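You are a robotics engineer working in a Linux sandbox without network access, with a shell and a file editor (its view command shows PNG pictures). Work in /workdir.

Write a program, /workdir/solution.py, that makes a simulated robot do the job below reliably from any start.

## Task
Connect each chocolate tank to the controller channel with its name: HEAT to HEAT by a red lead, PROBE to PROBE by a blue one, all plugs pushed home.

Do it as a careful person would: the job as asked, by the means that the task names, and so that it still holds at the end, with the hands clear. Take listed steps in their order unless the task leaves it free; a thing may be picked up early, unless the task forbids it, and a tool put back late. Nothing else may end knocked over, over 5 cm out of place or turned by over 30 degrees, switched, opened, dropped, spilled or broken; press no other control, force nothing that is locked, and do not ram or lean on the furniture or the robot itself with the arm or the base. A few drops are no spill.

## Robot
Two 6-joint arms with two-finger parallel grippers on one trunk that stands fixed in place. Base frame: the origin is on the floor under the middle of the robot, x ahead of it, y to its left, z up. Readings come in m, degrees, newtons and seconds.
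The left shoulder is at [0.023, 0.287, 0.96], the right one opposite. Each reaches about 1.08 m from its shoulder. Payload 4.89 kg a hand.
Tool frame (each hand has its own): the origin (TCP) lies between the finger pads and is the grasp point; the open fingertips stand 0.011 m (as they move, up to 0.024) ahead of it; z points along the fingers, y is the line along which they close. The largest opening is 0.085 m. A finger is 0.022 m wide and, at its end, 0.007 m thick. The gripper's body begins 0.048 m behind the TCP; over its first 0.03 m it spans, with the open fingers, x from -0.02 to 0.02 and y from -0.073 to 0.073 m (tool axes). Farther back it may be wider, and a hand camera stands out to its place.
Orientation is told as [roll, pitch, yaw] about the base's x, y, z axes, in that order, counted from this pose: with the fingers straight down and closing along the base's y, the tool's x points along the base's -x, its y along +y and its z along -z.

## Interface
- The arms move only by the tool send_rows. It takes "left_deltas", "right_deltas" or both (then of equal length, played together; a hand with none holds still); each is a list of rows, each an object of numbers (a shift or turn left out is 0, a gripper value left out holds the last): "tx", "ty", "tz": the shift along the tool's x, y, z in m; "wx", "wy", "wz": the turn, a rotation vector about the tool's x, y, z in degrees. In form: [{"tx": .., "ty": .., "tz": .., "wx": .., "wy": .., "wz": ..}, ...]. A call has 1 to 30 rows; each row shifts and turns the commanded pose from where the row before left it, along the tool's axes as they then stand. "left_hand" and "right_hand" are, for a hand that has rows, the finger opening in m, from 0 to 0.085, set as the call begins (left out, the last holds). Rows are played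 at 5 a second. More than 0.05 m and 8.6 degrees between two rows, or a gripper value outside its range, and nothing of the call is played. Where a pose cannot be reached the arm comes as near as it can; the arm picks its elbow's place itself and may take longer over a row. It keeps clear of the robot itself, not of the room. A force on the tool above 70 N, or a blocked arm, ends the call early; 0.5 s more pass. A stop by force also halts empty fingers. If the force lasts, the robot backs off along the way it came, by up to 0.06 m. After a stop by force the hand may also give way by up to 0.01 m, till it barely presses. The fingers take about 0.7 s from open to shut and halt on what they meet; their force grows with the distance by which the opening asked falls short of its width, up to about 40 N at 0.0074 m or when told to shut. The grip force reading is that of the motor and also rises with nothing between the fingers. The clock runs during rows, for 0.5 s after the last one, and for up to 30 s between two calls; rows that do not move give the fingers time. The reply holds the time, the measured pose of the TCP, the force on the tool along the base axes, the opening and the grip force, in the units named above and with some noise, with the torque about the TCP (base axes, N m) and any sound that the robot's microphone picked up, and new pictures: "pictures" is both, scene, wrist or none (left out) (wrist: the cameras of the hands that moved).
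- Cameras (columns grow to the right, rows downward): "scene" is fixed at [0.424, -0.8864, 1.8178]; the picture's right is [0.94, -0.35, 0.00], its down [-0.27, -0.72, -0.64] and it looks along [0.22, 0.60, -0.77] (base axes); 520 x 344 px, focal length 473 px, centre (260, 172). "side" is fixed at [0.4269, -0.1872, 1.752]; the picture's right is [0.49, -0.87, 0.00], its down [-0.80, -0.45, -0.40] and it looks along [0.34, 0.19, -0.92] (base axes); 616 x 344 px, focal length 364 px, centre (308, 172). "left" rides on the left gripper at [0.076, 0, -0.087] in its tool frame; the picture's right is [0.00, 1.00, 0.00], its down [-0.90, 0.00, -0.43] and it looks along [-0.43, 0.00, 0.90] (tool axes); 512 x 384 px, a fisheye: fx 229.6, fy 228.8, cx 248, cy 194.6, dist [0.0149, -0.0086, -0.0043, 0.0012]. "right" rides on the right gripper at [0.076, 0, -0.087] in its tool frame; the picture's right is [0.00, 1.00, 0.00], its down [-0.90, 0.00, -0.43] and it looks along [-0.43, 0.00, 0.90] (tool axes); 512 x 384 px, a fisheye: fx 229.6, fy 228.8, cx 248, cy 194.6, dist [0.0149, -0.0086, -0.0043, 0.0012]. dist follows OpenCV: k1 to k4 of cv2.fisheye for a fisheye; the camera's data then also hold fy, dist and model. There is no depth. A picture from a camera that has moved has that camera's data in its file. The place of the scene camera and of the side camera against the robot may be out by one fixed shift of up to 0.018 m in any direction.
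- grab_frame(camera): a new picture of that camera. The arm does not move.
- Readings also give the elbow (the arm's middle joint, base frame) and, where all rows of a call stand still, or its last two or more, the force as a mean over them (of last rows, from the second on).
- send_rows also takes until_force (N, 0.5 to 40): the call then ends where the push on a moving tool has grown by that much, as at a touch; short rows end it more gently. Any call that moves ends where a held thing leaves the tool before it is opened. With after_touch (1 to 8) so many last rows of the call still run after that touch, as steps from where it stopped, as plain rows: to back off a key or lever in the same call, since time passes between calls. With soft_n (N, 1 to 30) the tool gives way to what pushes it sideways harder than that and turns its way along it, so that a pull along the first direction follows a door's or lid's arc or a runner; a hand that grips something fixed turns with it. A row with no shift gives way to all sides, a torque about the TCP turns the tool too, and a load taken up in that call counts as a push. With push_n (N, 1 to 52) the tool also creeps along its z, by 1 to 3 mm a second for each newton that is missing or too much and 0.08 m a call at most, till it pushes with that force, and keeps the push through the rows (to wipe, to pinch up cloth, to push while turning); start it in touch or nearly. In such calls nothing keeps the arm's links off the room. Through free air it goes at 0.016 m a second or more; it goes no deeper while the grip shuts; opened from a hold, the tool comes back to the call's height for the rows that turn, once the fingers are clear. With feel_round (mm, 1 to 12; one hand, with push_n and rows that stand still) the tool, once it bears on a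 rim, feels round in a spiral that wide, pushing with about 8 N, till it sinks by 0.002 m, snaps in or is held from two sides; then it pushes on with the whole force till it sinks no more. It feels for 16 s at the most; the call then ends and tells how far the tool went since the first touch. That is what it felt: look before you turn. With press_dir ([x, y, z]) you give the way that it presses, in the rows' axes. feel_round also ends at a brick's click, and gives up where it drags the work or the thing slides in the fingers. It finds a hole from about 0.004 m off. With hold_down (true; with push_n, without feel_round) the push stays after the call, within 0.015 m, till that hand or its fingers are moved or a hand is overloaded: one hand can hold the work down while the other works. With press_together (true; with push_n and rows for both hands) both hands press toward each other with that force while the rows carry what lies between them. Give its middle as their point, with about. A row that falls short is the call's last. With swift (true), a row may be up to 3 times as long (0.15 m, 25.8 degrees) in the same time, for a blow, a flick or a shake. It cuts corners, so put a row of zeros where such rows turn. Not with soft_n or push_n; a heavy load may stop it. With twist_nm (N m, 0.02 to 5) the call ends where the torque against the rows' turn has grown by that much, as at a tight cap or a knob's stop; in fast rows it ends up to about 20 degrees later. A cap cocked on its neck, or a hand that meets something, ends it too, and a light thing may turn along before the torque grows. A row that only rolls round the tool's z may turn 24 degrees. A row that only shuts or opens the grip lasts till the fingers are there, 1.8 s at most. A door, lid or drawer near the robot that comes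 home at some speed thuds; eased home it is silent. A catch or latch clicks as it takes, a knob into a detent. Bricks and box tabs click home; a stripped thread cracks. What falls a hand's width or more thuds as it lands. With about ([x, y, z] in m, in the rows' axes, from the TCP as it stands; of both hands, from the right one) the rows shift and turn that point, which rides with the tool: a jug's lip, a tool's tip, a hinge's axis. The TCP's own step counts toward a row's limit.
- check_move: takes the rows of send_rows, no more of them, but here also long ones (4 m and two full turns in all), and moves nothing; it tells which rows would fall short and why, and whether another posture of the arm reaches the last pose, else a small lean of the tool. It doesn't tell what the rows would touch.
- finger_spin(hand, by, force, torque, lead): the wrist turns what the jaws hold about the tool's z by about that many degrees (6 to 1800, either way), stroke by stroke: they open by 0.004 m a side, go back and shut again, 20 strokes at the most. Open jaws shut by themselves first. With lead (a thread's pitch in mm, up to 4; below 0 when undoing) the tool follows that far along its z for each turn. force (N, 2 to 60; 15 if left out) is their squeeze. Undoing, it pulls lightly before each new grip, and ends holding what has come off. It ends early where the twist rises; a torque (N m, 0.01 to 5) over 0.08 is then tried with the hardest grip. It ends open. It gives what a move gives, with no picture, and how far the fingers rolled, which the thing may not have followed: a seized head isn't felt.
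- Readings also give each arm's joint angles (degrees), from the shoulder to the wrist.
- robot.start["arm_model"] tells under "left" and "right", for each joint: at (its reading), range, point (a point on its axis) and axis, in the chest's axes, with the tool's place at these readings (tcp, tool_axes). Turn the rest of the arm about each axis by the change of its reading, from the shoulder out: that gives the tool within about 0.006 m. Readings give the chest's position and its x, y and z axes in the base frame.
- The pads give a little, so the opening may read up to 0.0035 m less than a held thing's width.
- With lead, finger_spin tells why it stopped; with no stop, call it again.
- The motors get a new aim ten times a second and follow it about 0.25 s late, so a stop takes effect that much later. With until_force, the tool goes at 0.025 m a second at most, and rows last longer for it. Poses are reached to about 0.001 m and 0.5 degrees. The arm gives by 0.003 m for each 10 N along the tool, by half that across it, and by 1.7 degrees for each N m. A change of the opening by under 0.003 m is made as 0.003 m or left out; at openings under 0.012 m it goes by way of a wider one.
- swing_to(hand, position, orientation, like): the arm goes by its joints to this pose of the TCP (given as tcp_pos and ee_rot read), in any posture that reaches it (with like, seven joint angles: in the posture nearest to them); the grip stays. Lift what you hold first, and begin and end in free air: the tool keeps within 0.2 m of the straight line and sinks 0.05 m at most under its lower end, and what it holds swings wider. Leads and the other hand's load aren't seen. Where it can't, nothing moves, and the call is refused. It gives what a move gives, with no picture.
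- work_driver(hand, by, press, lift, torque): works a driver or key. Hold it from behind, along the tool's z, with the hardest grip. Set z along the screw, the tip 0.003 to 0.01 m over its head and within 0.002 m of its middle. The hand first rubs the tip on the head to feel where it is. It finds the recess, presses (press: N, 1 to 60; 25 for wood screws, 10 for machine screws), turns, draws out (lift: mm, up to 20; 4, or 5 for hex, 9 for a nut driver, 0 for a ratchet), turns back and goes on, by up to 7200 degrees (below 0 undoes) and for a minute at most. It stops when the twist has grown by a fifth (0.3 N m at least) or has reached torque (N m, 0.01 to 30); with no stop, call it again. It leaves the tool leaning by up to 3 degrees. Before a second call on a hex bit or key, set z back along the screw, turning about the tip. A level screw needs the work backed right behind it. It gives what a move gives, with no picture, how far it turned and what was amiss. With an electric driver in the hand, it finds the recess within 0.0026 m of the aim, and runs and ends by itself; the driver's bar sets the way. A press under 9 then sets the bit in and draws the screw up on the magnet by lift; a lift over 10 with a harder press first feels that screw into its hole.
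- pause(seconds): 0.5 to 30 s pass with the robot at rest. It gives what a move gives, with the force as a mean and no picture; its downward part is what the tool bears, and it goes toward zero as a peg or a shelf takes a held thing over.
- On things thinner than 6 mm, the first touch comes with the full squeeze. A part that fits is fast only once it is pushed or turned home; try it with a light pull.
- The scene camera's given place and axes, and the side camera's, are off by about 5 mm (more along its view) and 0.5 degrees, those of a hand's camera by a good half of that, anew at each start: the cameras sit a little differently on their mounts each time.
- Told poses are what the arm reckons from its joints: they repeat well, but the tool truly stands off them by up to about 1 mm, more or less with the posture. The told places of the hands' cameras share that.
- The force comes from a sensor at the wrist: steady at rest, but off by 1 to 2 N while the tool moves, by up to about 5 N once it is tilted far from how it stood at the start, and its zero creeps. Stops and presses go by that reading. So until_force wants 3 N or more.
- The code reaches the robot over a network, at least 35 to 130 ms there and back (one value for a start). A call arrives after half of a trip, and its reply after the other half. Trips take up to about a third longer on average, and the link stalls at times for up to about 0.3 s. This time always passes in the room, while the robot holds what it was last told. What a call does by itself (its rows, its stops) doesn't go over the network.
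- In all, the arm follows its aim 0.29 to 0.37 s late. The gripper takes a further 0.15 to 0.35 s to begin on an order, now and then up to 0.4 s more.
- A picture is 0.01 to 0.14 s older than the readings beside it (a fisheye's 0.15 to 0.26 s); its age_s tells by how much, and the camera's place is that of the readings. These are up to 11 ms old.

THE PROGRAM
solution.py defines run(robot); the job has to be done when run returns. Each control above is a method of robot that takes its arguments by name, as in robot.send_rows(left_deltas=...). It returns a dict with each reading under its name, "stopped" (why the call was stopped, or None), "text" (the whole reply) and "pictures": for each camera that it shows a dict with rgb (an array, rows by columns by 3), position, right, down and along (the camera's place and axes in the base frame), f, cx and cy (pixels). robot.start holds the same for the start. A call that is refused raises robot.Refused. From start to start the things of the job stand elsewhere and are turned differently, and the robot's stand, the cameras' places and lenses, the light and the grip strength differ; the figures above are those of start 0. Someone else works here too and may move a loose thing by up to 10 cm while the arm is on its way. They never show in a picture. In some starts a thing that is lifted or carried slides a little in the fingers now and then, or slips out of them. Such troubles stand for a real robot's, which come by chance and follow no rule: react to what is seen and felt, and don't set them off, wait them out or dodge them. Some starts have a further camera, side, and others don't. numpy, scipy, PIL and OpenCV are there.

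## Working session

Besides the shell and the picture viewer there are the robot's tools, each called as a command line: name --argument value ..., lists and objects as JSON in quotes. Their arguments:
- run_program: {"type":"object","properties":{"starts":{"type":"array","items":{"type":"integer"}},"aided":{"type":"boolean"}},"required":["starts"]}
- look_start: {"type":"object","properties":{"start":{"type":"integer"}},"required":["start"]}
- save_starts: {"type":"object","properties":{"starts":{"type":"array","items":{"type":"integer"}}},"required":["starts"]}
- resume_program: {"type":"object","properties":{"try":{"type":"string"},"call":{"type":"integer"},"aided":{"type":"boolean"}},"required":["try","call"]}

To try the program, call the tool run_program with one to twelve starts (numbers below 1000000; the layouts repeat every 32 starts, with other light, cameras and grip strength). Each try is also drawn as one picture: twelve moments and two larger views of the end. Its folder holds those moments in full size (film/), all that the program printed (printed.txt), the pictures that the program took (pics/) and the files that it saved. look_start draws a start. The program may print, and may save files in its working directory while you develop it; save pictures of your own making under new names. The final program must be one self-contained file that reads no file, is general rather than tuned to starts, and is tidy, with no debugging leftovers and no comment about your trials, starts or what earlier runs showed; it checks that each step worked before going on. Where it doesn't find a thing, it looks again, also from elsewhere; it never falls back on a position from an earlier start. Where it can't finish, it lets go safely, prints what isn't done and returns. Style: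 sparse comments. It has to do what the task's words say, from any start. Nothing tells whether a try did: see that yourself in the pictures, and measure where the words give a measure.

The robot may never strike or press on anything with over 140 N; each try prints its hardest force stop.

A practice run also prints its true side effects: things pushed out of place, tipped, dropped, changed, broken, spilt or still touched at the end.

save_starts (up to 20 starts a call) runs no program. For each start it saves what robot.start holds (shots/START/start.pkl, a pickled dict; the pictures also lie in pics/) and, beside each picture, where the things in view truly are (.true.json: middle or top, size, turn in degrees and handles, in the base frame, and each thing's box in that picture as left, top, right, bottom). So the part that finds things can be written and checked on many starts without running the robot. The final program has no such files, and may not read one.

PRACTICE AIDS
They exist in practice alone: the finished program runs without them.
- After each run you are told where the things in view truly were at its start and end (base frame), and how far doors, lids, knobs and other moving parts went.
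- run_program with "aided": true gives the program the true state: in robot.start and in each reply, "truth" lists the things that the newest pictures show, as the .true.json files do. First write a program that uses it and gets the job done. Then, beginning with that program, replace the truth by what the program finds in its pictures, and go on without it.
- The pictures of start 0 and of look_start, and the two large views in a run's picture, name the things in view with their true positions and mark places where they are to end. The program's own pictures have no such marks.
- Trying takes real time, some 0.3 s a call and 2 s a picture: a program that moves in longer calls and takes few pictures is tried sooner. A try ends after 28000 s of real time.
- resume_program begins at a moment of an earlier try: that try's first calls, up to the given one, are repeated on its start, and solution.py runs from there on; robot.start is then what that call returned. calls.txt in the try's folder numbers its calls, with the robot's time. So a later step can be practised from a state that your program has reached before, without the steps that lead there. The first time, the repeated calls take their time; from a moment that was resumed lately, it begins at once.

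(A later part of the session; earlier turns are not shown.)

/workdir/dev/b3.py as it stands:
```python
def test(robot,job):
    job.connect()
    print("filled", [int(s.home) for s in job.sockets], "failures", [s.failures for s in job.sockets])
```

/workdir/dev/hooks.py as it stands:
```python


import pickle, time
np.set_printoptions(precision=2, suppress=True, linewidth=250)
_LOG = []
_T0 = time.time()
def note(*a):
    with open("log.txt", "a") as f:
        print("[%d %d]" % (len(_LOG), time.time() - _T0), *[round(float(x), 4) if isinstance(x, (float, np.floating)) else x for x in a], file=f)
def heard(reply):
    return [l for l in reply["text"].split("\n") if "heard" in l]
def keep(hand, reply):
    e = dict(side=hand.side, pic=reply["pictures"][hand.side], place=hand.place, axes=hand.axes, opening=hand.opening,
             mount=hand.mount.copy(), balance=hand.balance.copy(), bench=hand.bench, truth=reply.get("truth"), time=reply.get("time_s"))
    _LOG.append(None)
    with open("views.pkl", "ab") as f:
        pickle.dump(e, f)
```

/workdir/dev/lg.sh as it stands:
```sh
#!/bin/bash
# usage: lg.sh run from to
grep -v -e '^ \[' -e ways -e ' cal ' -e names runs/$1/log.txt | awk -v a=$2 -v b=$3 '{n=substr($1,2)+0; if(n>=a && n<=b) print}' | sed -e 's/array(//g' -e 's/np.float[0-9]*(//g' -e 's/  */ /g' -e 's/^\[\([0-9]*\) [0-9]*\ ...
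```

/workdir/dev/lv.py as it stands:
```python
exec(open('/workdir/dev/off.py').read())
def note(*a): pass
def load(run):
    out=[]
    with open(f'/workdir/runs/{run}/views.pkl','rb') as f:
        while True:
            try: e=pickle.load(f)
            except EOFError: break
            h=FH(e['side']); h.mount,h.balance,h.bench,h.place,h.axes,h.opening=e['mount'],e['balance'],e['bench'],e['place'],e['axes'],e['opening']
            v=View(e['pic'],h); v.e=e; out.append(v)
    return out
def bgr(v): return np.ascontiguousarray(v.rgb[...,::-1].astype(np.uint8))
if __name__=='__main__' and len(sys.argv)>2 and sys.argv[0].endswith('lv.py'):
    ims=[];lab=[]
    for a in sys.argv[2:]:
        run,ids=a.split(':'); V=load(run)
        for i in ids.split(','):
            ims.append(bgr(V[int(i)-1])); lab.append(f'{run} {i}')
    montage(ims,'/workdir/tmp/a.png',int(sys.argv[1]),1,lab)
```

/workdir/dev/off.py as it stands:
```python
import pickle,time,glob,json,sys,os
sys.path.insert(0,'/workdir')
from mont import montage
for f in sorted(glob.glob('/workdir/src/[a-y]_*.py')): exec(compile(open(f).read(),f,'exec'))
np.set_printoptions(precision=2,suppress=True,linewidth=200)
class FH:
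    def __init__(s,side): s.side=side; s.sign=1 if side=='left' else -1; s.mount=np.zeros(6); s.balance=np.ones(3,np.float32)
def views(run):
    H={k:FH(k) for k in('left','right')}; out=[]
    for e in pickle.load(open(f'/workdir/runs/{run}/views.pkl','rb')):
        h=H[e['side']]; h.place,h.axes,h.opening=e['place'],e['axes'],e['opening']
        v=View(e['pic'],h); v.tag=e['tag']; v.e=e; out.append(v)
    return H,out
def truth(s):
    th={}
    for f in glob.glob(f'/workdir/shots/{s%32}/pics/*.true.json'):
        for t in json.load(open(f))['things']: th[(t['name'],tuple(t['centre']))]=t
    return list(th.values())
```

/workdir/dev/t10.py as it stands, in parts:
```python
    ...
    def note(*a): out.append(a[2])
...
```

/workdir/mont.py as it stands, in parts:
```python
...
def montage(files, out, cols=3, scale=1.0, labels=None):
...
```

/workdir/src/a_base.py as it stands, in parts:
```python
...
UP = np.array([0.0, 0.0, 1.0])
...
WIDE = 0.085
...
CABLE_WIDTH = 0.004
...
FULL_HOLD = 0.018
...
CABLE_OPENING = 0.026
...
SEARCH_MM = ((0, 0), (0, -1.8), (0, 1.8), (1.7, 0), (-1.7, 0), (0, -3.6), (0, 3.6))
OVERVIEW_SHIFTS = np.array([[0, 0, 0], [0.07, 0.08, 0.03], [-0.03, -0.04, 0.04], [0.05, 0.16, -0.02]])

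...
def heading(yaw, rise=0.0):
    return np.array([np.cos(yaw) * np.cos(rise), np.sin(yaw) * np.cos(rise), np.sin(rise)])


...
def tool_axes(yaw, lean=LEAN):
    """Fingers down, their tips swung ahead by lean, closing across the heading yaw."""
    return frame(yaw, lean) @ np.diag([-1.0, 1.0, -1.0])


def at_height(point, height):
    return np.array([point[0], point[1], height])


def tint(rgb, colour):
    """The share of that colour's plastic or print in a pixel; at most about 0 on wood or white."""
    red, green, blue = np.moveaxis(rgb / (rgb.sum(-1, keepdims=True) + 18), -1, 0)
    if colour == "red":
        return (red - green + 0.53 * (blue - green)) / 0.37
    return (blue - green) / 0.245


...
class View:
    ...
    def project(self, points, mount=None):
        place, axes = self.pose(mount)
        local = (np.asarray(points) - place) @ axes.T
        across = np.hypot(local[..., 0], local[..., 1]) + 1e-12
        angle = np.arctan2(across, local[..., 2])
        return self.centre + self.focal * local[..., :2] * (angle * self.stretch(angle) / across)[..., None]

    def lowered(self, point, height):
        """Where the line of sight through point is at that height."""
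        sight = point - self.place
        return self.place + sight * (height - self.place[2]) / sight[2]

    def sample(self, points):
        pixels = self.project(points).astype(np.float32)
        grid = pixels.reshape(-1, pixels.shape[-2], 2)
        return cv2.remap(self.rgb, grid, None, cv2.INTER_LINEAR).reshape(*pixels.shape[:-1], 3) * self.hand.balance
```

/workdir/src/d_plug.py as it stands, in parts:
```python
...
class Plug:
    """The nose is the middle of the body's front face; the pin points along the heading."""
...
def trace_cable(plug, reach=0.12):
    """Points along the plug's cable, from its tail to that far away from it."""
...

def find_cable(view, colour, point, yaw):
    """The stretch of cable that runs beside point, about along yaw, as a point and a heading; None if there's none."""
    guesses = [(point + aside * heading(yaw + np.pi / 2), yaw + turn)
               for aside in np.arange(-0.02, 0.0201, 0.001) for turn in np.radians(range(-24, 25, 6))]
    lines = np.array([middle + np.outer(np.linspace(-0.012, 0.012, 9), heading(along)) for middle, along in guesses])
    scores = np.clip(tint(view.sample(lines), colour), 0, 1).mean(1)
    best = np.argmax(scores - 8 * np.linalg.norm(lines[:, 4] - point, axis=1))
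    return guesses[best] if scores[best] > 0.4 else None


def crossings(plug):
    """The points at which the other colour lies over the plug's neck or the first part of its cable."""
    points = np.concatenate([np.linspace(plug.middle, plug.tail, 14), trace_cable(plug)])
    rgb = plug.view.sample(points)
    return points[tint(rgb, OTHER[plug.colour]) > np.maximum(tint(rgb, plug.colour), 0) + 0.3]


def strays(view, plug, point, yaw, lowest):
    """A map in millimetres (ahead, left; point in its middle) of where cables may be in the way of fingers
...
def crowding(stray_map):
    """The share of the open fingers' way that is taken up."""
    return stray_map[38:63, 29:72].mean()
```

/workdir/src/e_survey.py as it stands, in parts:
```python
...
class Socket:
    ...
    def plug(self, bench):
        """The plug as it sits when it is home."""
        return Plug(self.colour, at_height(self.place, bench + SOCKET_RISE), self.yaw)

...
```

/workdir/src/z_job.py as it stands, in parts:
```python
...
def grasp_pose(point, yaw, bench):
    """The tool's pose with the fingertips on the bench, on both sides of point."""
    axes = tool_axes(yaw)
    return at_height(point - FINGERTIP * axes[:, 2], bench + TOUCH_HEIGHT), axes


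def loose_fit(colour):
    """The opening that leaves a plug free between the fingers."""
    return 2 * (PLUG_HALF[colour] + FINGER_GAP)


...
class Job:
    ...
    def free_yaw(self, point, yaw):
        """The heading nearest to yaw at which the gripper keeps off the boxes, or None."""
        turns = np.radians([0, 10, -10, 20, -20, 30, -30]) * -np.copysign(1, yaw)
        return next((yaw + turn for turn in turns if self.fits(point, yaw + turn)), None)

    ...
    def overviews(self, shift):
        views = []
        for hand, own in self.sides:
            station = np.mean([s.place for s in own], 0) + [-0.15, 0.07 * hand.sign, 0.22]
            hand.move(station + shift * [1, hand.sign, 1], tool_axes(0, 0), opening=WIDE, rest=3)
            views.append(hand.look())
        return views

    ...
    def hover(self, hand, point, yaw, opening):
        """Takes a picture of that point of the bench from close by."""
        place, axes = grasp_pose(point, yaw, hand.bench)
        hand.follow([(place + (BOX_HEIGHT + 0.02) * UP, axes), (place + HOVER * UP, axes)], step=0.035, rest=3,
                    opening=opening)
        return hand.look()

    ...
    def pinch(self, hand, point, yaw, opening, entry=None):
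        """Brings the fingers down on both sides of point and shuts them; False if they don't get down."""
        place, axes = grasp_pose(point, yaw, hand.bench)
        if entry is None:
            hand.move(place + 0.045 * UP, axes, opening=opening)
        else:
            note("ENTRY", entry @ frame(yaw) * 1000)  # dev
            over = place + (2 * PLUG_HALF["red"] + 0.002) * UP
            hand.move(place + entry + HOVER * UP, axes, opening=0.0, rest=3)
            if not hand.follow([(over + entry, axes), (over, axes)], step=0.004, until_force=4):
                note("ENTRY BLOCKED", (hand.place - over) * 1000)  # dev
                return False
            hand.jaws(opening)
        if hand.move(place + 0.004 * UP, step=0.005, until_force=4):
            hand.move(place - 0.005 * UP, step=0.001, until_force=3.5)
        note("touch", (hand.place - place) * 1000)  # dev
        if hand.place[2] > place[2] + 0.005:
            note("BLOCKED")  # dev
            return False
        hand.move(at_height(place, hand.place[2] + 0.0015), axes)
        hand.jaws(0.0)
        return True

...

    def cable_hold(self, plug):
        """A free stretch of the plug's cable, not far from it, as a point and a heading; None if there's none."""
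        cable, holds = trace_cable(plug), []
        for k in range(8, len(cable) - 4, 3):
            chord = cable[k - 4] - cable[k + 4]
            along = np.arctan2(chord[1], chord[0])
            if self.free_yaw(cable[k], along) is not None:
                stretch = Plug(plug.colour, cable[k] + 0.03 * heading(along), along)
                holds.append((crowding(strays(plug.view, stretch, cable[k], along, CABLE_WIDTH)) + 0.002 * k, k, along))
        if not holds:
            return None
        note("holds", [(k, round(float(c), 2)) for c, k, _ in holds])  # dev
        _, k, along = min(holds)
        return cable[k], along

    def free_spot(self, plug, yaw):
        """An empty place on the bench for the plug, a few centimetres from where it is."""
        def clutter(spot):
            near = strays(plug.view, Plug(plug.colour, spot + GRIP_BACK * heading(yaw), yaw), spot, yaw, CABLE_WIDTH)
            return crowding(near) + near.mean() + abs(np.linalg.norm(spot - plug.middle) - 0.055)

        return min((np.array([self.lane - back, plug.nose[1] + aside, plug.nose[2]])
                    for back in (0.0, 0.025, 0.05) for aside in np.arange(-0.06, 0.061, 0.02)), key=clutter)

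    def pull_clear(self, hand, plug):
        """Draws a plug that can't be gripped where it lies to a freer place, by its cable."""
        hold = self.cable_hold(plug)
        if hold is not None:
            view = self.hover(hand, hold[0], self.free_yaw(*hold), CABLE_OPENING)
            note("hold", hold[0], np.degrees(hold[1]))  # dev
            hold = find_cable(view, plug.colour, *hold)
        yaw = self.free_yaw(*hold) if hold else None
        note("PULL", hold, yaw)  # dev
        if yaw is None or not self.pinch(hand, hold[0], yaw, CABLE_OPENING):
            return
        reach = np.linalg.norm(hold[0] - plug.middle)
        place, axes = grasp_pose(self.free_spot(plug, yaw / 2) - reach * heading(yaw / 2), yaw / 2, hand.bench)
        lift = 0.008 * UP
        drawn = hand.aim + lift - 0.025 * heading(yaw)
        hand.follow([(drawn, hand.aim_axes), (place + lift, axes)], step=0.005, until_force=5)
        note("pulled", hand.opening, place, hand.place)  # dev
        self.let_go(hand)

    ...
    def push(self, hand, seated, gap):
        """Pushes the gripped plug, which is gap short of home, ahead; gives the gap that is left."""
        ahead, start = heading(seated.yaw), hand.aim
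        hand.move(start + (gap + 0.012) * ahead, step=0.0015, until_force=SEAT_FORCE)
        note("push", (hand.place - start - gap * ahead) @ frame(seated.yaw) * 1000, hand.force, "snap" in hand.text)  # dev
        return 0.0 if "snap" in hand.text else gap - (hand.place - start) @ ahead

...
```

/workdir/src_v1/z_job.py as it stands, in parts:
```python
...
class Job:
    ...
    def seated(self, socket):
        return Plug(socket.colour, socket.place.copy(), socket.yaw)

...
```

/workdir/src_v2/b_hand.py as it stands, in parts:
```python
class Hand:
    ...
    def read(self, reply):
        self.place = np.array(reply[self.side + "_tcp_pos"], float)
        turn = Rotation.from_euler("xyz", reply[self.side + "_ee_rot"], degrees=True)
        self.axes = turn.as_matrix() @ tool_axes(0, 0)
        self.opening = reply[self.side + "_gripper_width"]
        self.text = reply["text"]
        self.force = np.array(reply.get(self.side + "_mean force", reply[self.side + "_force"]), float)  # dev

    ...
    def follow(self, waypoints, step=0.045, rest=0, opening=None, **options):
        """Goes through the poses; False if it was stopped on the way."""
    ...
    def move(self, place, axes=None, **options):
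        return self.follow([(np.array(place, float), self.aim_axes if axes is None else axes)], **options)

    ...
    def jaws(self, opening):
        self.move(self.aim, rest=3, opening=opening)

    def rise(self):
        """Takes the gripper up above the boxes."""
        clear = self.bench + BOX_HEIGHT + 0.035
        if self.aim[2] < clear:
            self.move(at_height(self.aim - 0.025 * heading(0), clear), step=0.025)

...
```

```bash
cd /workdir && dev/lg.sh 015_start12 0 99 220
```

```text
[2] plugs [('r', 849, 15, 86, 0.79), ('r', 852, 29, 55, 0.61)] [1, []]
[2] cost 4 0 0 0 1 True
[2] ORDER 4 red [0.85 0.02 0.75] 85.865 0
[2] holds [(20, 0.04), (23, 0.05), (26, 0.05), (29, 0.06), (32, 0.06), (35, 0.07), (38, 0.08), (41, 0.08), (44, 0.09), (47, 0.09)]
[3] hold [ 0.83 -0.07 0.75] 51.304
[3] PULL None None
[5] plugs [('r', 839, -16, -116, 0.58)] [1, []]
[5] cost 4 0 0 0 0.283 True
[5] ORDER 4 red [ 0.84 -0.02 0.75] -116.448 1
[5] holds [(8, 0.5), (11, 0.31), (14, 0.15), (17, 0.06), (20, 0.05), (23, 0.05), (26, 0.05), (29, 0.06), (32, 0.06), (35, 0.07), (38, 0.08), (41, 0.08), (44, 0.09), (47, 0.09), (50, 0.1), (53, 0.11)]
[6] hold [0.81 0.03 0.75] 8.817
[6] PULL None None
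[8] plugs [('r', 851, 18, 85, 0.79), ('r', 853, 28, 60, 0.68)] [1, []]
[8] cost 4 0 0 0 1 True
[8] ORDER 4 red [0.85 0.02 0.75] 84.899 2
[8] holds [(17, 0.03), (20, 0.04), (23, 0.05), (26, 0.05), (29, 0.06), (32, 0.06), (35, 0.07), (38, 0.08), (41, 0.08), (44, 0.09)]
[9] hold [ 0.83 -0.06 0.75] 51.628
[9] PULL None None
[11] plugs [('r', 848, 6, 83, 0.69)] [1, []]
[11] cost 4 0 0 0 1 True
[11] ORDER 4 red [0.85 0.01 0.75] 83.309 3
[11] holds [(23, 0.07), (26, 0.08), (29, 0.08), (32, 0.07), (35, 0.07), (38, 0.08), (41, 0.08), (44, 0.09), (47, 0.09), (50, 0.1)]
[12] hold [ 0.81 -0.11 0.75] 41.148
[12] PULL None None
[14] plugs [('r', 850, 15, 86, 0.82), ('r', 851, 29, 55, 0.6)] [1, []]
[14] cost 4 0 0 0 1 True
[14] ORDER 4 red [0.85 0.02 0.75] 86.273 4
[14] holds [(20, 0.04), (23, 0.05), (26, 0.05), (29, 0.06), (32, 0.06), (35, 0.07), (38, 0.08), (41, 0.08), (44, 0.09)]
[15] hold [ 0.83 -0.07 0.75] 47.391
[15] PULL None None
[17] plugs [('r', 839, -16, -117, 0.59)] [1, []]
[17] cost 4 0 0 0 0.246 True
[17] ORDER 4 red [ 0.84 -0.02 0.75] -116.934 5
[17] holds [(8, 0.5), (11, 0.34), (14, 0.18), (17, 0.07), (20, 0.04), (23, 0.05), (26, 0.05), (29, 0.06), (32, 0.06), (35, 0.07), (38, 0.08), (41, 0.08), (44, 0.09), (47, 0.09), (50, 0.1), (53, 0.11)]
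[18] hold [0.82 0.03 0.75] 5.493
[18] PULL ([0.82, 0.05, 0.75]), 0.095)) 0.095
[18] touch [ 0.14 -0.24 -0.22]
[18] pulled 0.001 [0.71 0. 0.77] [0.81 0.05 0.77]
[20] plugs [('r', 851, 18, 85, 0.78)] [1, []]
[20] cost 4 0 0 0 1 True
[20] ORDER 4 red [0.85 0.02 0.75] 84.995 6
[20] holds [(17, 0.03), (20, 0.04), (23, 0.05), (26, 0.05), (29, 0.06), (32, 0.06), (35, 0.07), (38, 0.08), (41, 0.08), (44, 0.09)]
[21] hold [ 0.83 -0.06 0.75] 50.548
[21] PULL ([ 0.81, -0.05, 0.75]), 0.463)) 0.463
[21] touch [-2.31 0.15 0.77]
[21] pulled 0.002 [ 0.71 -0.02 0.76] [ 0.71 -0.02 0.77]
[23] plugs [('r', 795, -24, 4, 0.66)] [1, []]
[23] cost 4 0 0 0 1 False
[23] ORDER 4 red [ 0.8 -0.02 0.75] 4.020 7
[24] hover [ 0.8 -0.02 0.75] [8.38 0. ] 0.896 0.0
[24] ENTRY [0. 0. 0.]
[24] touch [ 0.75 -0.45 0.67]
[25] grip 0.014 [-1.5 0.4 20.74] [0.46 0.26] 0.861 0.0
[26] held ([-0.5 , 0.16, -0.05]), [0.27, 0.47]), 0.86, 0.0)
[27] held ([-0.27, 0.2 , -0.05]), [-0.42, 0.29]), 0.84, 0.0)
[27] socket [0.58 0.24 0. ]
[27] push [-0.57 -0.33 -0.26] [-0.2 0.4 0.8] True
[28] inspect 0.258 ([-0.12, 0.09, 0. ]), 0.78)
[28] inspect 0.188 ([-0.52, -0.29, 0. ]), 0.77)
[29] inspect 0.037 ([-1.62, 0.96, -0.01]), 0.78)
[29] inspect -0.018 ([-0.63, -0.8 , 0. ]), 0.74)
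[30] inspect -0.079 ([-0.51, 0.47, -0.01]), 0.81)
[30] inspect -0.135 ([ 0.2 , -0.26, 0. ]), 0.8)
[31] inspect -0.28 ([ 0.01, 0.88, -0.01]), 0.8)
[31] inspect -0.35 ([ 0.23, 0.05, -0. ]), 0.8)
```

```bash
cd /workdir && cat > tmp/x.py <<'E'
exec(open('/workdir/dev/lv.py').read())
V=load('015_start12'); ims=[]
for i,p,a in((3,[.83,-.07,.744],51),(21,[.83,-.06,.744],50.5),(12,[.81,-.11,.744],41),(4,None,0),(5,None,0),(22,None,0)):
    v=V[i-1]; im=bgr(v)
    if p:
        for d in np.linspace(-.012,.012,5): cv2.circle(im,tuple(v.project(np.array(p)+d*heading(np.radians(a))).astype(int).tolist()),1,(0,255,0),-1)
    ims.append(im)
montage(ims,'/workdir/tmp/a.png',3,1,list('abcdef'))
E
python3 tmp/x.py
```

```text
(no output)
```

View /workdir/tmp/a.png

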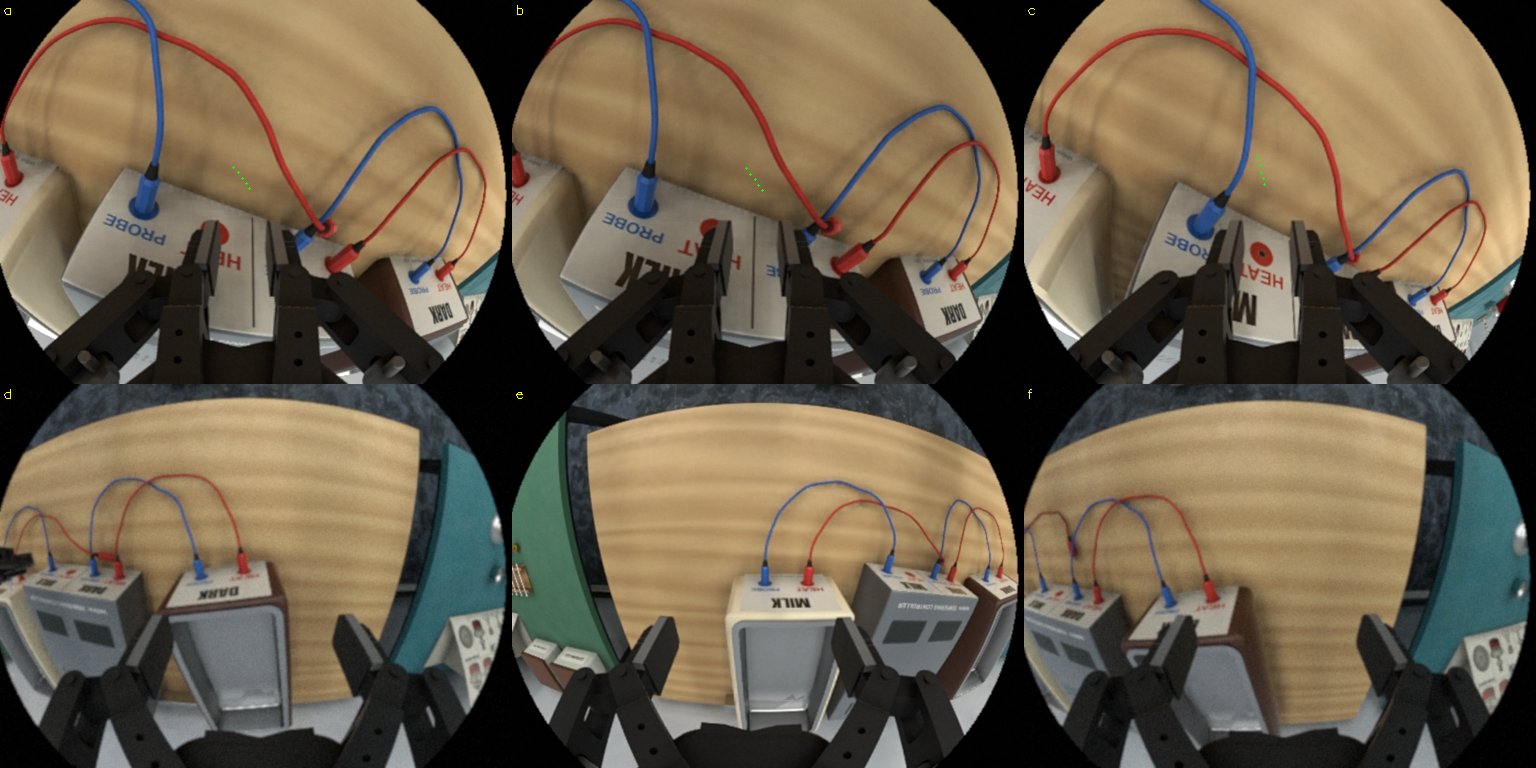

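```bash
cd /workdir && python3 - <<'E'
p='src/d_plug.py'; s=open(p).read()
a=s.index('def find_cable'); b=s.index('def crossings')
s=s[:a]+'''def place_cable(stretch, plug, view):
    """A traced stretch of the plug's cable at its true height, by a second picture; None if that doesn't show it."""
    heights = view.hand.bench + np.arange(CABLE_WIDTH / 2, 0.056, 0.002)
    left = heading(course(stretch) + np.pi / 2)
    guesses = np.array([plug.view.lowered(stretch, np.linspace(first, last, len(stretch))) + aside * left
                        for aside in (0.0, 0.003, -0.003) for first in heights for last in heights
                        if abs(first - last) < 0.02])
    scores = np.clip(tint(view.sample(guesses), plug.colour) / 0.8, 0, 1).mean(1)
    note("place_cable", scores.max(), guesses[np.argmax(scores)][[0, -1], 2] - view.hand.bench)  # dev
    return guesses[np.argmax(scores)] if scores.max() > 0.6 else None


def course(stretch):
    """The heading of a stretch of cable towards its plug."""
    chord = stretch[0] - stretch[-1]
    return np.arctan2(chord[1], chord[0])


'''+s[b:]
open(p,'w').write(s)
p='src/a_base.py'; s=open(p).read()
s=s.replace('''    def lowered(self, point, height):
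        """Where the line of sight through point is at that height."""
        sight = point - self.place
        return self.place + sight * (height - self.place[2]) / sight[2]
''','''    def lowered(self, points, height):
        """Where the lines of sight through the points are at that height."""
        place = self.place
        return place + (points - place) * ((height - place[2]) / (points[..., 2] - place[2]))[..., None]
''')
s=s.replace('OVERVIEW_SHIFTS = np.array([[0, 0, 0], [0.07, 0.08, 0.03], [-0.03, -0.04, 0.04], [0.05, 0.16, -0.02]])','OVERVIEW_SHIFTS = np.array([[0, 0, 0], [0, -0.12, 0], [-0.03, 0.12, 0.02], [0.07, 0, 0.04]])')
open(p,'w').write(s)
p='src/z_job.py'; s=open(p).read()
s=s.replace('''        for hand, own in self.sides:
            station = np.mean([s.place for s in own], 0) + [-0.15, 0.07 * hand.sign, 0.22]
            hand.move(station + shift * [1, hand.sign, 1], tool_axes(0, 0), opening=WIDE, rest=3)
''','''        for hand, own in sorted(self.sides, key=lambda side: side[0].sign * side[0].place[1]):
            station = np.mean([s.place for s in own], 0) + [-0.15, 0.07 * hand.sign, 0.22]
            hand.move(station + shift, tool_axes(0, 0), opening=WIDE, rest=3)
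''')
s=s.replace('''shuts them; False if they don't get down."""
        place, axes = grasp_pose(point, yaw, hand.bench)''','''shuts them; False if they don't get down."""
        place, axes = grasp_pose(point, yaw, max(hand.bench, point[2] - 0.012))''')
a=s.index('    def cable_hold'); b=s.index('    def free_spot')
s=s[:a]+'''    def best_hold(self, view, colour, stretches):
        """Of these stretches of a cable, from its plug outwards, an early one that lies free; or None."""
        def cost(numbered):
            number, stretch = numbered
            point, along = stretch.mean(0), course(stretch)
            itself = Plug(colour, point + 0.03 * heading(along), along)
            return crowding(strays(view, itself, point, along, CABLE_WIDTH)) + 0.01 * number

        usable = [s for s in stretches if s is not None and self.free_yaw(s.mean(0), course(s)) is not None]
        note("holds", [round(float(cost(n)), 2) for n in enumerate(usable)])  # dev
        return min(enumerate(usable), key=cost)[1] if usable else None

'''+s[b:]
a=s.index('        hold = self.cable_hold(plug)'); b=s.index('        note("pulled"')
s=s[:a]+'''        cable = trace_cable(plug)
        stretches = [cable[k:k + 15] for k in range(2, len(cable) - 15, 4)]
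        hold = self.best_hold(plug.view, plug.colour, stretches)
        if hold is not None:
            view = self.hover(hand, hold.mean(0), self.free_yaw(hold.mean(0), course(hold)), CABLE_OPENING)
            hold = self.best_hold(view, plug.colour, [place_cable(stretch, plug, view) for stretch in stretches])
        if hold is None:
            note("NO HOLD")  # dev
            return
        point = hold.mean(0)
        yaw = self.free_yaw(point, course(hold))
        note("PULL", point * 1000, np.degrees(yaw))  # dev
        if not self.pinch(hand, point, yaw, CABLE_OPENING):
            return
        reach = np.linalg.norm(point - plug.middle)
        place, axes = grasp_pose(self.free_spot(plug, yaw / 2) - reach * heading(yaw / 2), yaw / 2, hand.bench)
        drawn = hand.aim + 0.008 * UP - 0.025 * heading(yaw)
        hand.follow([(drawn, hand.aim_axes), (at_height(place, drawn[2]), axes)], step=0.005, until_force=5)
'''+s[b:]
open(p,'w').write(s)
E
python3 dev/mkres.py 010_start12 dev/b3.py 11110111; python3 -c "import solution"
```

```text
(no output)
```

resume_program --try "010_start12" --call 255

```text
start 12: the program ran to its end; ended at 673 s after 62 calls; force stops 0; side effects: none; picture: runs/016_start12/film.png
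truly, at the start (base frame, m): red lead middle [0.691, 0.34, 0.743]; red plug middle [0.814, 0.363, 0.747], turned -111.0 degrees; red plug middle [0.768, 0.241, 0.747], turned -111.0 degrees; blue lead middle [0.7, -0.054, 0.743]; blue plug middle [0.809, 0.011, 0.746], turned -90.0 degrees; blue plug middle [0.81, -0.119, 0.746], turned -90.0 degrees; red lead middle [0.68, -0.125, 0.744]; red plug middle [0.791, -0.076, 0.747], turned -100.0 degrees; red plug middle [0.782, -0.207, 0.747], turned -98.0 degrees; blue lead middle [0.661, -0.357, 0.743]; blue plug middle [0.741, -0.257, 0.746], turned -69.0 degrees; blue plug middle [0.787, -0.379, 0.746], turned -69.0 degrees
truly, at the end (base frame, m): red lead middle [0.757, 0.146, 0.759]; red plug middle [0.85, 0.257, 0.776], turned -81.0 degrees; red plug middle [0.859, 0.04, 0.776], turned -96.0 degrees; blue lead middle [0.757, 0.083, 0.758]; blue plug middle [0.862, 0.188, 0.776], turned -81.0 degrees; blue plug middle [0.856, -0.016, 0.776], turned -96.0 degrees; red lead middle [0.762, -0.164, 0.757]; red plug middle [0.847, -0.079, 0.776], turned -96.0 degrees; red plug middle [0.863, -0.279, 0.776], turned -93.0 degrees; blue lead middle [0.758, -0.243, 0.758]; blue plug middle [0.843, -0.135, 0.776], turned -96.0 degrees; blue plug middle [0.866, -0.35, 0.776], turned -90.0 degrees
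filled [1, 1, 1, 1, 1, 1, 1, 1] failures [0, 0, 0, 0, 1, 0, 0, 0]
```

```bash
cd /workdir && dev/lg.sh 016_start12 0 99 220 | grep -v inspect; python3 dev/mkres.py 010_start6 dev/b3.py 11101111; python3 -c "import solution"
```

```text
[2] plugs [('r', 850, 15, 86, 0.79), ('r', 852, 30, 55, 0.61)] [1, []]
[2] cost 4 0 0 0 1 True
[2] ORDER 4 red [0.85 0.02 0.75] 86.386 0
[2] holds [0.0, 0.01, 0.02, 0.03, 0.04, 0.05]
[3] place_cable 1.0 [0.04 0.05]
[3] place_cable 1.0 [0.05 0.05]
[3] place_cable 1.0 [0.05 0.05]
[3] place_cable 1.0 [0.05 0.04]
[3] place_cable 1.0 [0.05 0.04]
[3] place_cable 1.0 [0.05 0.04]
[3] place_cable 1.0 [0.04 0.04]
[3] place_cable 1.0 [0.04 0.04]
[3] place_cable 1.0 [0.04 0.03]
[3] holds [0.36, 0.14, 0.18, 0.14, 0.17, 0.14, 0.14, 0.1, 0.12]
[3] PULL [778.1 -70.55 779.73] 40.065
[3] touch [-0.44 0.56 -5.43]
[3] pulled 0.002 [ 0.67 -0.06 0.76] [ 0.68 -0.07 0.8 ]
[5] plugs [('r', 693, -24, 70, 0.82)] [1, []]
[5] cost 4 0 0 0 0.0 False
[5] ORDER 4 red [ 0.69 -0.02 0.75] 70.116 1
[6] hover [ 0.69 -0.02 0.75] [69.94 0. ] 0.895 0.0
[6] touch [-0.37 0.06 0.77]
[7] grip 0.014 [-0.32 0.59 20.67] [-0.78 -1.87] 0.859 0.0
[8] held ([ 0.38, -0.27, -0.06]), [-0.64, 0.1 ]), 0.85, 0.0)
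[9] held ([-0.69, -0.13, -0.07]), [-0.87, 1.84]), 0.83, 0.0)
[9] socket [0.33 0.14 0. ]
[9] resettle [0.34 1.44 0.26] 0.196
[9] push [-1.05 -0.3 0.16] [0. 1. 0.6] True
```

resume_program --try "010_start6" --call 233

```text
start 6: the program ran to its end; ended at 621 s after 62 calls; force stops 0; side effects: none; picture: runs/017_start6/film.png
truly, at the start (base frame, m): red lead middle [0.688, 0.292, 0.743]; red plug middle [0.811, 0.315, 0.747], turned -111.0 degrees; red plug middle [0.765, 0.193, 0.747], turned -111.0 degrees; blue lead middle [0.684, -0.096, 0.744]; blue plug middle [0.759, 0.016, 0.746], turned -64.0 degrees; blue plug middle [0.804, -0.111, 0.746], turned -61.0 degrees; red lead middle [0.674, -0.113, 0.743]; red plug middle [0.789, -0.066, 0.747], turned -100.0 degrees; red plug middle [0.77, -0.195, 0.747], turned -100.0 degrees; blue lead middle [0.66, -0.295, 0.743]; blue plug middle [0.788, -0.297, 0.746], turned -121.0 degrees; blue plug middle [0.72, -0.408, 0.746], turned -121.0 degrees
truly, at the end (base frame, m): red lead middle [0.763, 0.145, 0.757]; red plug middle [0.852, 0.249, 0.776], turned -95.0 degrees; red plug middle [0.864, 0.038, 0.776], turned -90.0 degrees; blue lead middle [0.757, 0.078, 0.757]; blue plug middle [0.847, 0.179, 0.776], turned -96.0 degrees; blue plug middle [0.867, -0.018, 0.776], turned -90.0 degrees; red lead middle [0.762, -0.184, 0.756]; red plug middle [0.864, -0.082, 0.776], turned -90.0 degrees; red plug middle [0.855, -0.281, 0.776], turned -85.0 degrees; blue lead middle [0.766, -0.246, 0.76]; blue plug middle [0.866, -0.138, 0.776], turned -90.0 degrees; blue plug middle [0.863, -0.35, 0.776], turned -85.0 degrees
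filled [1, 1, 1, 1, 1, 1, 1, 1] failures [0, 0, 0, 1, 0, 0, 0, 0]
```

```bash
cd /workdir && dev/lg.sh 017_start6 0 99 220 | grep -v inspect
```

```text
[2] plugs [('b', 862, -108, -83, 0.88)] [[], 1]
[2] cost 3 0 0 0 1 True
[2] ORDER 3 blue [ 0.86 -0.11 0.75] -83.161 0
[2] holds [0.0, 0.01, 0.02, 0.03, 0.04, 0.05, 0.06, 0.07]
[3] place_cable 1.0 [0.04 0.05]
[3] place_cable 1.0 [0.04 0.05]
[3] place_cable 1.0 [0.04 0.04]
[3] place_cable 1.0 [0.05 0.04]
[3] place_cable 1.0 [0.05 0.04]
[3] place_cable 1.0 [0.04 0.04]
[3] place_cable 1.0 [0.04 0.04]
[3] place_cable 1.0 [0.04 0.03]
[3] place_cable 1.0 [0.04 0.03]
[3] holds [0.19, 0.07, 0.04, 0.07, 0.07, 0.05, 0.06, 0.07, 0.08]
[3] PULL [814.49 -59.03 783.97] -48.052
[3] touch [-0.03 0.21 -4.87]
[3] pulled 0.001 [ 0.66 -0.02 0.77] [ 0.66 -0.02 0.8 ]
[5] plugs [('b', 732, -61, -49, 0.84)] [[], 1]
[5] cost 3 0 0 0 0.0 False
[5] ORDER 3 blue [ 0.73 -0.06 0.75] -48.748 1
[6] hover [ 0.73 -0.06 0.75] [-48.26 0. ] 0.886 0.0
[6] touch [0.11 1.13 0.93]
[7] grip 0.012 [-0.06 0.1 22.51] [ 0.07 -2.18] 0.844 0.0
[8] held ([-0.07, 0.55, -0.03]), [ 0.11, -0.27]), 0.83, 0.0)
[9] held ([ 0.43, 0.45, -0.02]), [0.73, 0.98]), 0.82, 0.0)
[9] socket [-1.48 1.71 0. ]
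[9] push [-0.72 0.28 0.37] [-3.5 2.7 0.3] True
```

```bash
cd /workdir && dev/lg.sh 016_start12 0 99 220 | grep inspect; cat runs/016_start12/calls.txt | tail -63 | head -20; python3 dev/lv.py 3 016_start12:11,13,3 015_start12:29,31,18
```

```text
[10] inspect 0.258 ([ 0.12, 0.39, -0. ]), 0.77)
[10] inspect 0.188 ([-0.1 , -0.26, 0.01]), 0.76)
[11] inspect 0.037 ([-0.33, 0.29, -0. ]), 0.79)
[11] inspect -0.018 ([-0.54, -0.14, 0. ]), 0.75)
[12] inspect -0.079 ([ 0.08, 0.42, -0. ]), 0.81)
[12] inspect -0.135 ([ 0.22, -0.48, 0. ]), 0.79)
[13] inspect -0.28 ([-1.04, 0.99, -0.02]), 0.8)
[13] inspect -0.35 ([0.41, 0.05, 0. ]), 0.8)
255 541.1 s grab_frame
256 543.9 s send_rows
257 543.9 s grab_frame
258 545.4 s send_rows
259 545.5 s grab_frame
260 555.6 s send_rows
261 560.1 s send_rows
262 560.1 s grab_frame
263 563.6 s send_rows
264 566.1 s send_rows
265 568.9 s send_rows
266 569.8 s send_rows
267 571.9 s send_rows
268 578.9 s send_rows
269 581.2 s send_rows
270 583.1 s send_rows
271 584.4 s send_rows
272 586.1 s send_rows
273 589.1 s send_rows
274 589.1 s grab_frame
```

View /workdir/tmp/a.png

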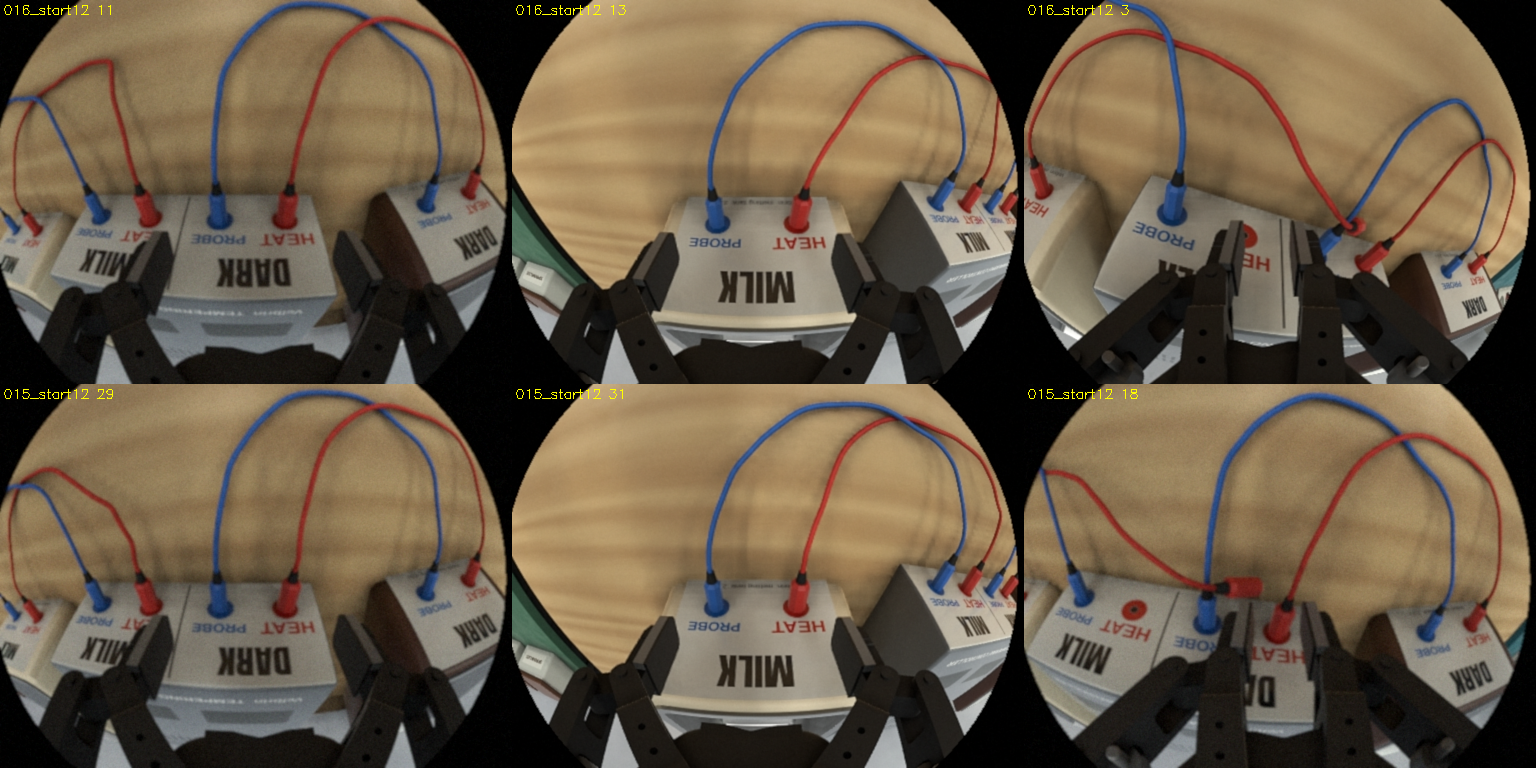

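```bash
cd /workdir && cat > dev/b4.py <<'E'
def show(robot,hand,tag):
    r=robot.grab_frame(camera=hand.side); keep(hand,r)
    P=[t for t in r["truth"]["things"] if "plug" in t["name"]] if isinstance(r["truth"],dict) else [t for t in r["truth"] if "plug" in t["name"]]
    t=min(P,key=lambda t:np.linalg.norm(np.array(t["centre"])-hand.place))
    print(tag,t["name"],t["centre"],t.get("tilt"),t.get("yaw"))
def test(robot,job):
    hand=job.hands[1]
    for k in (6,7,4):
        socket=job.sockets[k]; seated=socket.plug(hand.bench); axes=tool_axes(socket.yaw)
        place=seated.middle-FULL_HOLD*axes[:,2]
        hand.move(place+0.12*UP,axes,opening=loose_fit(socket.colour))
        hand.move(place+0.05*UP,axes,step=0.02,rest=3)
        show(robot,hand,"before")
        hand.move(place,axes,step=0.005,until_force=4)
        hand.jaws(0.0); print("shut",hand.force,"snap" in hand.text)
        job.push(hand,seated,0.0)
        hand.jaws(loose_fit(socket.colour))
        hand.move(place+0.05*UP,axes,step=0.015,rest=3)
        show(robot,hand,"after")
        hand.rise()
    print(open("log.txt").read())
E
cp runs/010_start12/log.txt /tmp/l; python3 dev/mkres.py 010_start12 dev/b4.py 11111111; tail -1 runs/016_start12/calls.txt
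```

```text
317 673.2 s send_rows
```

resume_program --try "016_start12" --call 317 --aided true

```text
start 12: the program ran to its end; ended at 725 s after 30 calls; force stops 0; side effects: none; picture: runs/018_start12/film.png
truly, at the start (base frame, m): red lead middle [0.691, 0.34, 0.743]; red plug middle [0.814, 0.363, 0.747], turned -111.0 degrees; red plug middle [0.768, 0.241, 0.747], turned -111.0 degrees; blue lead middle [0.7, -0.054, 0.743]; blue plug middle [0.809, 0.011, 0.746], turned -90.0 degrees; blue plug middle [0.81, -0.119, 0.746], turned -90.0 degrees; red lead middle [0.68, -0.125, 0.744]; red plug middle [0.791, -0.076, 0.747], turned -100.0 degrees; red plug middle [0.782, -0.207, 0.747], turned -98.0 degrees; blue lead middle [0.661, -0.357, 0.743]; blue plug middle [0.741, -0.257, 0.746], turned -69.0 degrees; blue plug middle [0.787, -0.379, 0.746], turned -69.0 degrees
truly, at the end (base frame, m): red lead middle [0.757, 0.146, 0.759]; red plug middle [0.85, 0.257, 0.776], turned -81.0 degrees; red plug middle [0.859, 0.04, 0.776], turned -96.0 degrees; blue lead middle [0.757, 0.083, 0.758]; blue plug middle [0.862, 0.188, 0.776], turned -81.0 degrees; blue plug middle [0.856, -0.016, 0.776], turned -96.0 degrees; red lead middle [0.763, -0.166, 0.757]; red plug middle [0.847, -0.079, 0.776], turned -96.0 degrees; red plug middle [0.864, -0.28, 0.776], turned -90.0 degrees; blue lead middle [0.758, -0.243, 0.757]; blue plug middle [0.843, -0.135, 0.776], turned -96.0 degrees; blue plug middle [0.866, -0.35, 0.776], turned -90.0 degrees; tempering controller middle [1.04, -0.066, 0.795], turned -96.0 degrees; milk chocolate tank middle [1.055, -0.315, 0.803], turned -90.0 degrees; dark chocolate tank middle [1.043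, 0.249, 0.803], turned -82.0 degrees
before red plug [0.863, -0.279, 0.776] 90 -93.0
shut [1.22 2.3  0.7 ] False
after red plug [0.864, -0.28, 0.776] 90 -90.0
before blue plug [0.866, -0.35, 0.776] 90 -90.0
shut [1.09 1.97 0.9 ] False
after blue plug [0.866, -0.35, 0.776] 90 -90.0
before red plug [0.847, -0.079, 0.777] 88 -96.0
shut [1.72 0.34 1.1 ] False
after red plug [0.847, -0.079, 0.776] 89 -96.0
[1 224] push [ 1.21 -0.05 -0.62] [-1.9  2.2  0.5] False
[3 246] push [ 0.11 -0.25 -0.02] [-1.8  2.4  1. ] False
[5 270] push [ 0.48 -0.41 -0.22] [0.6 0.8 0.9] False
```

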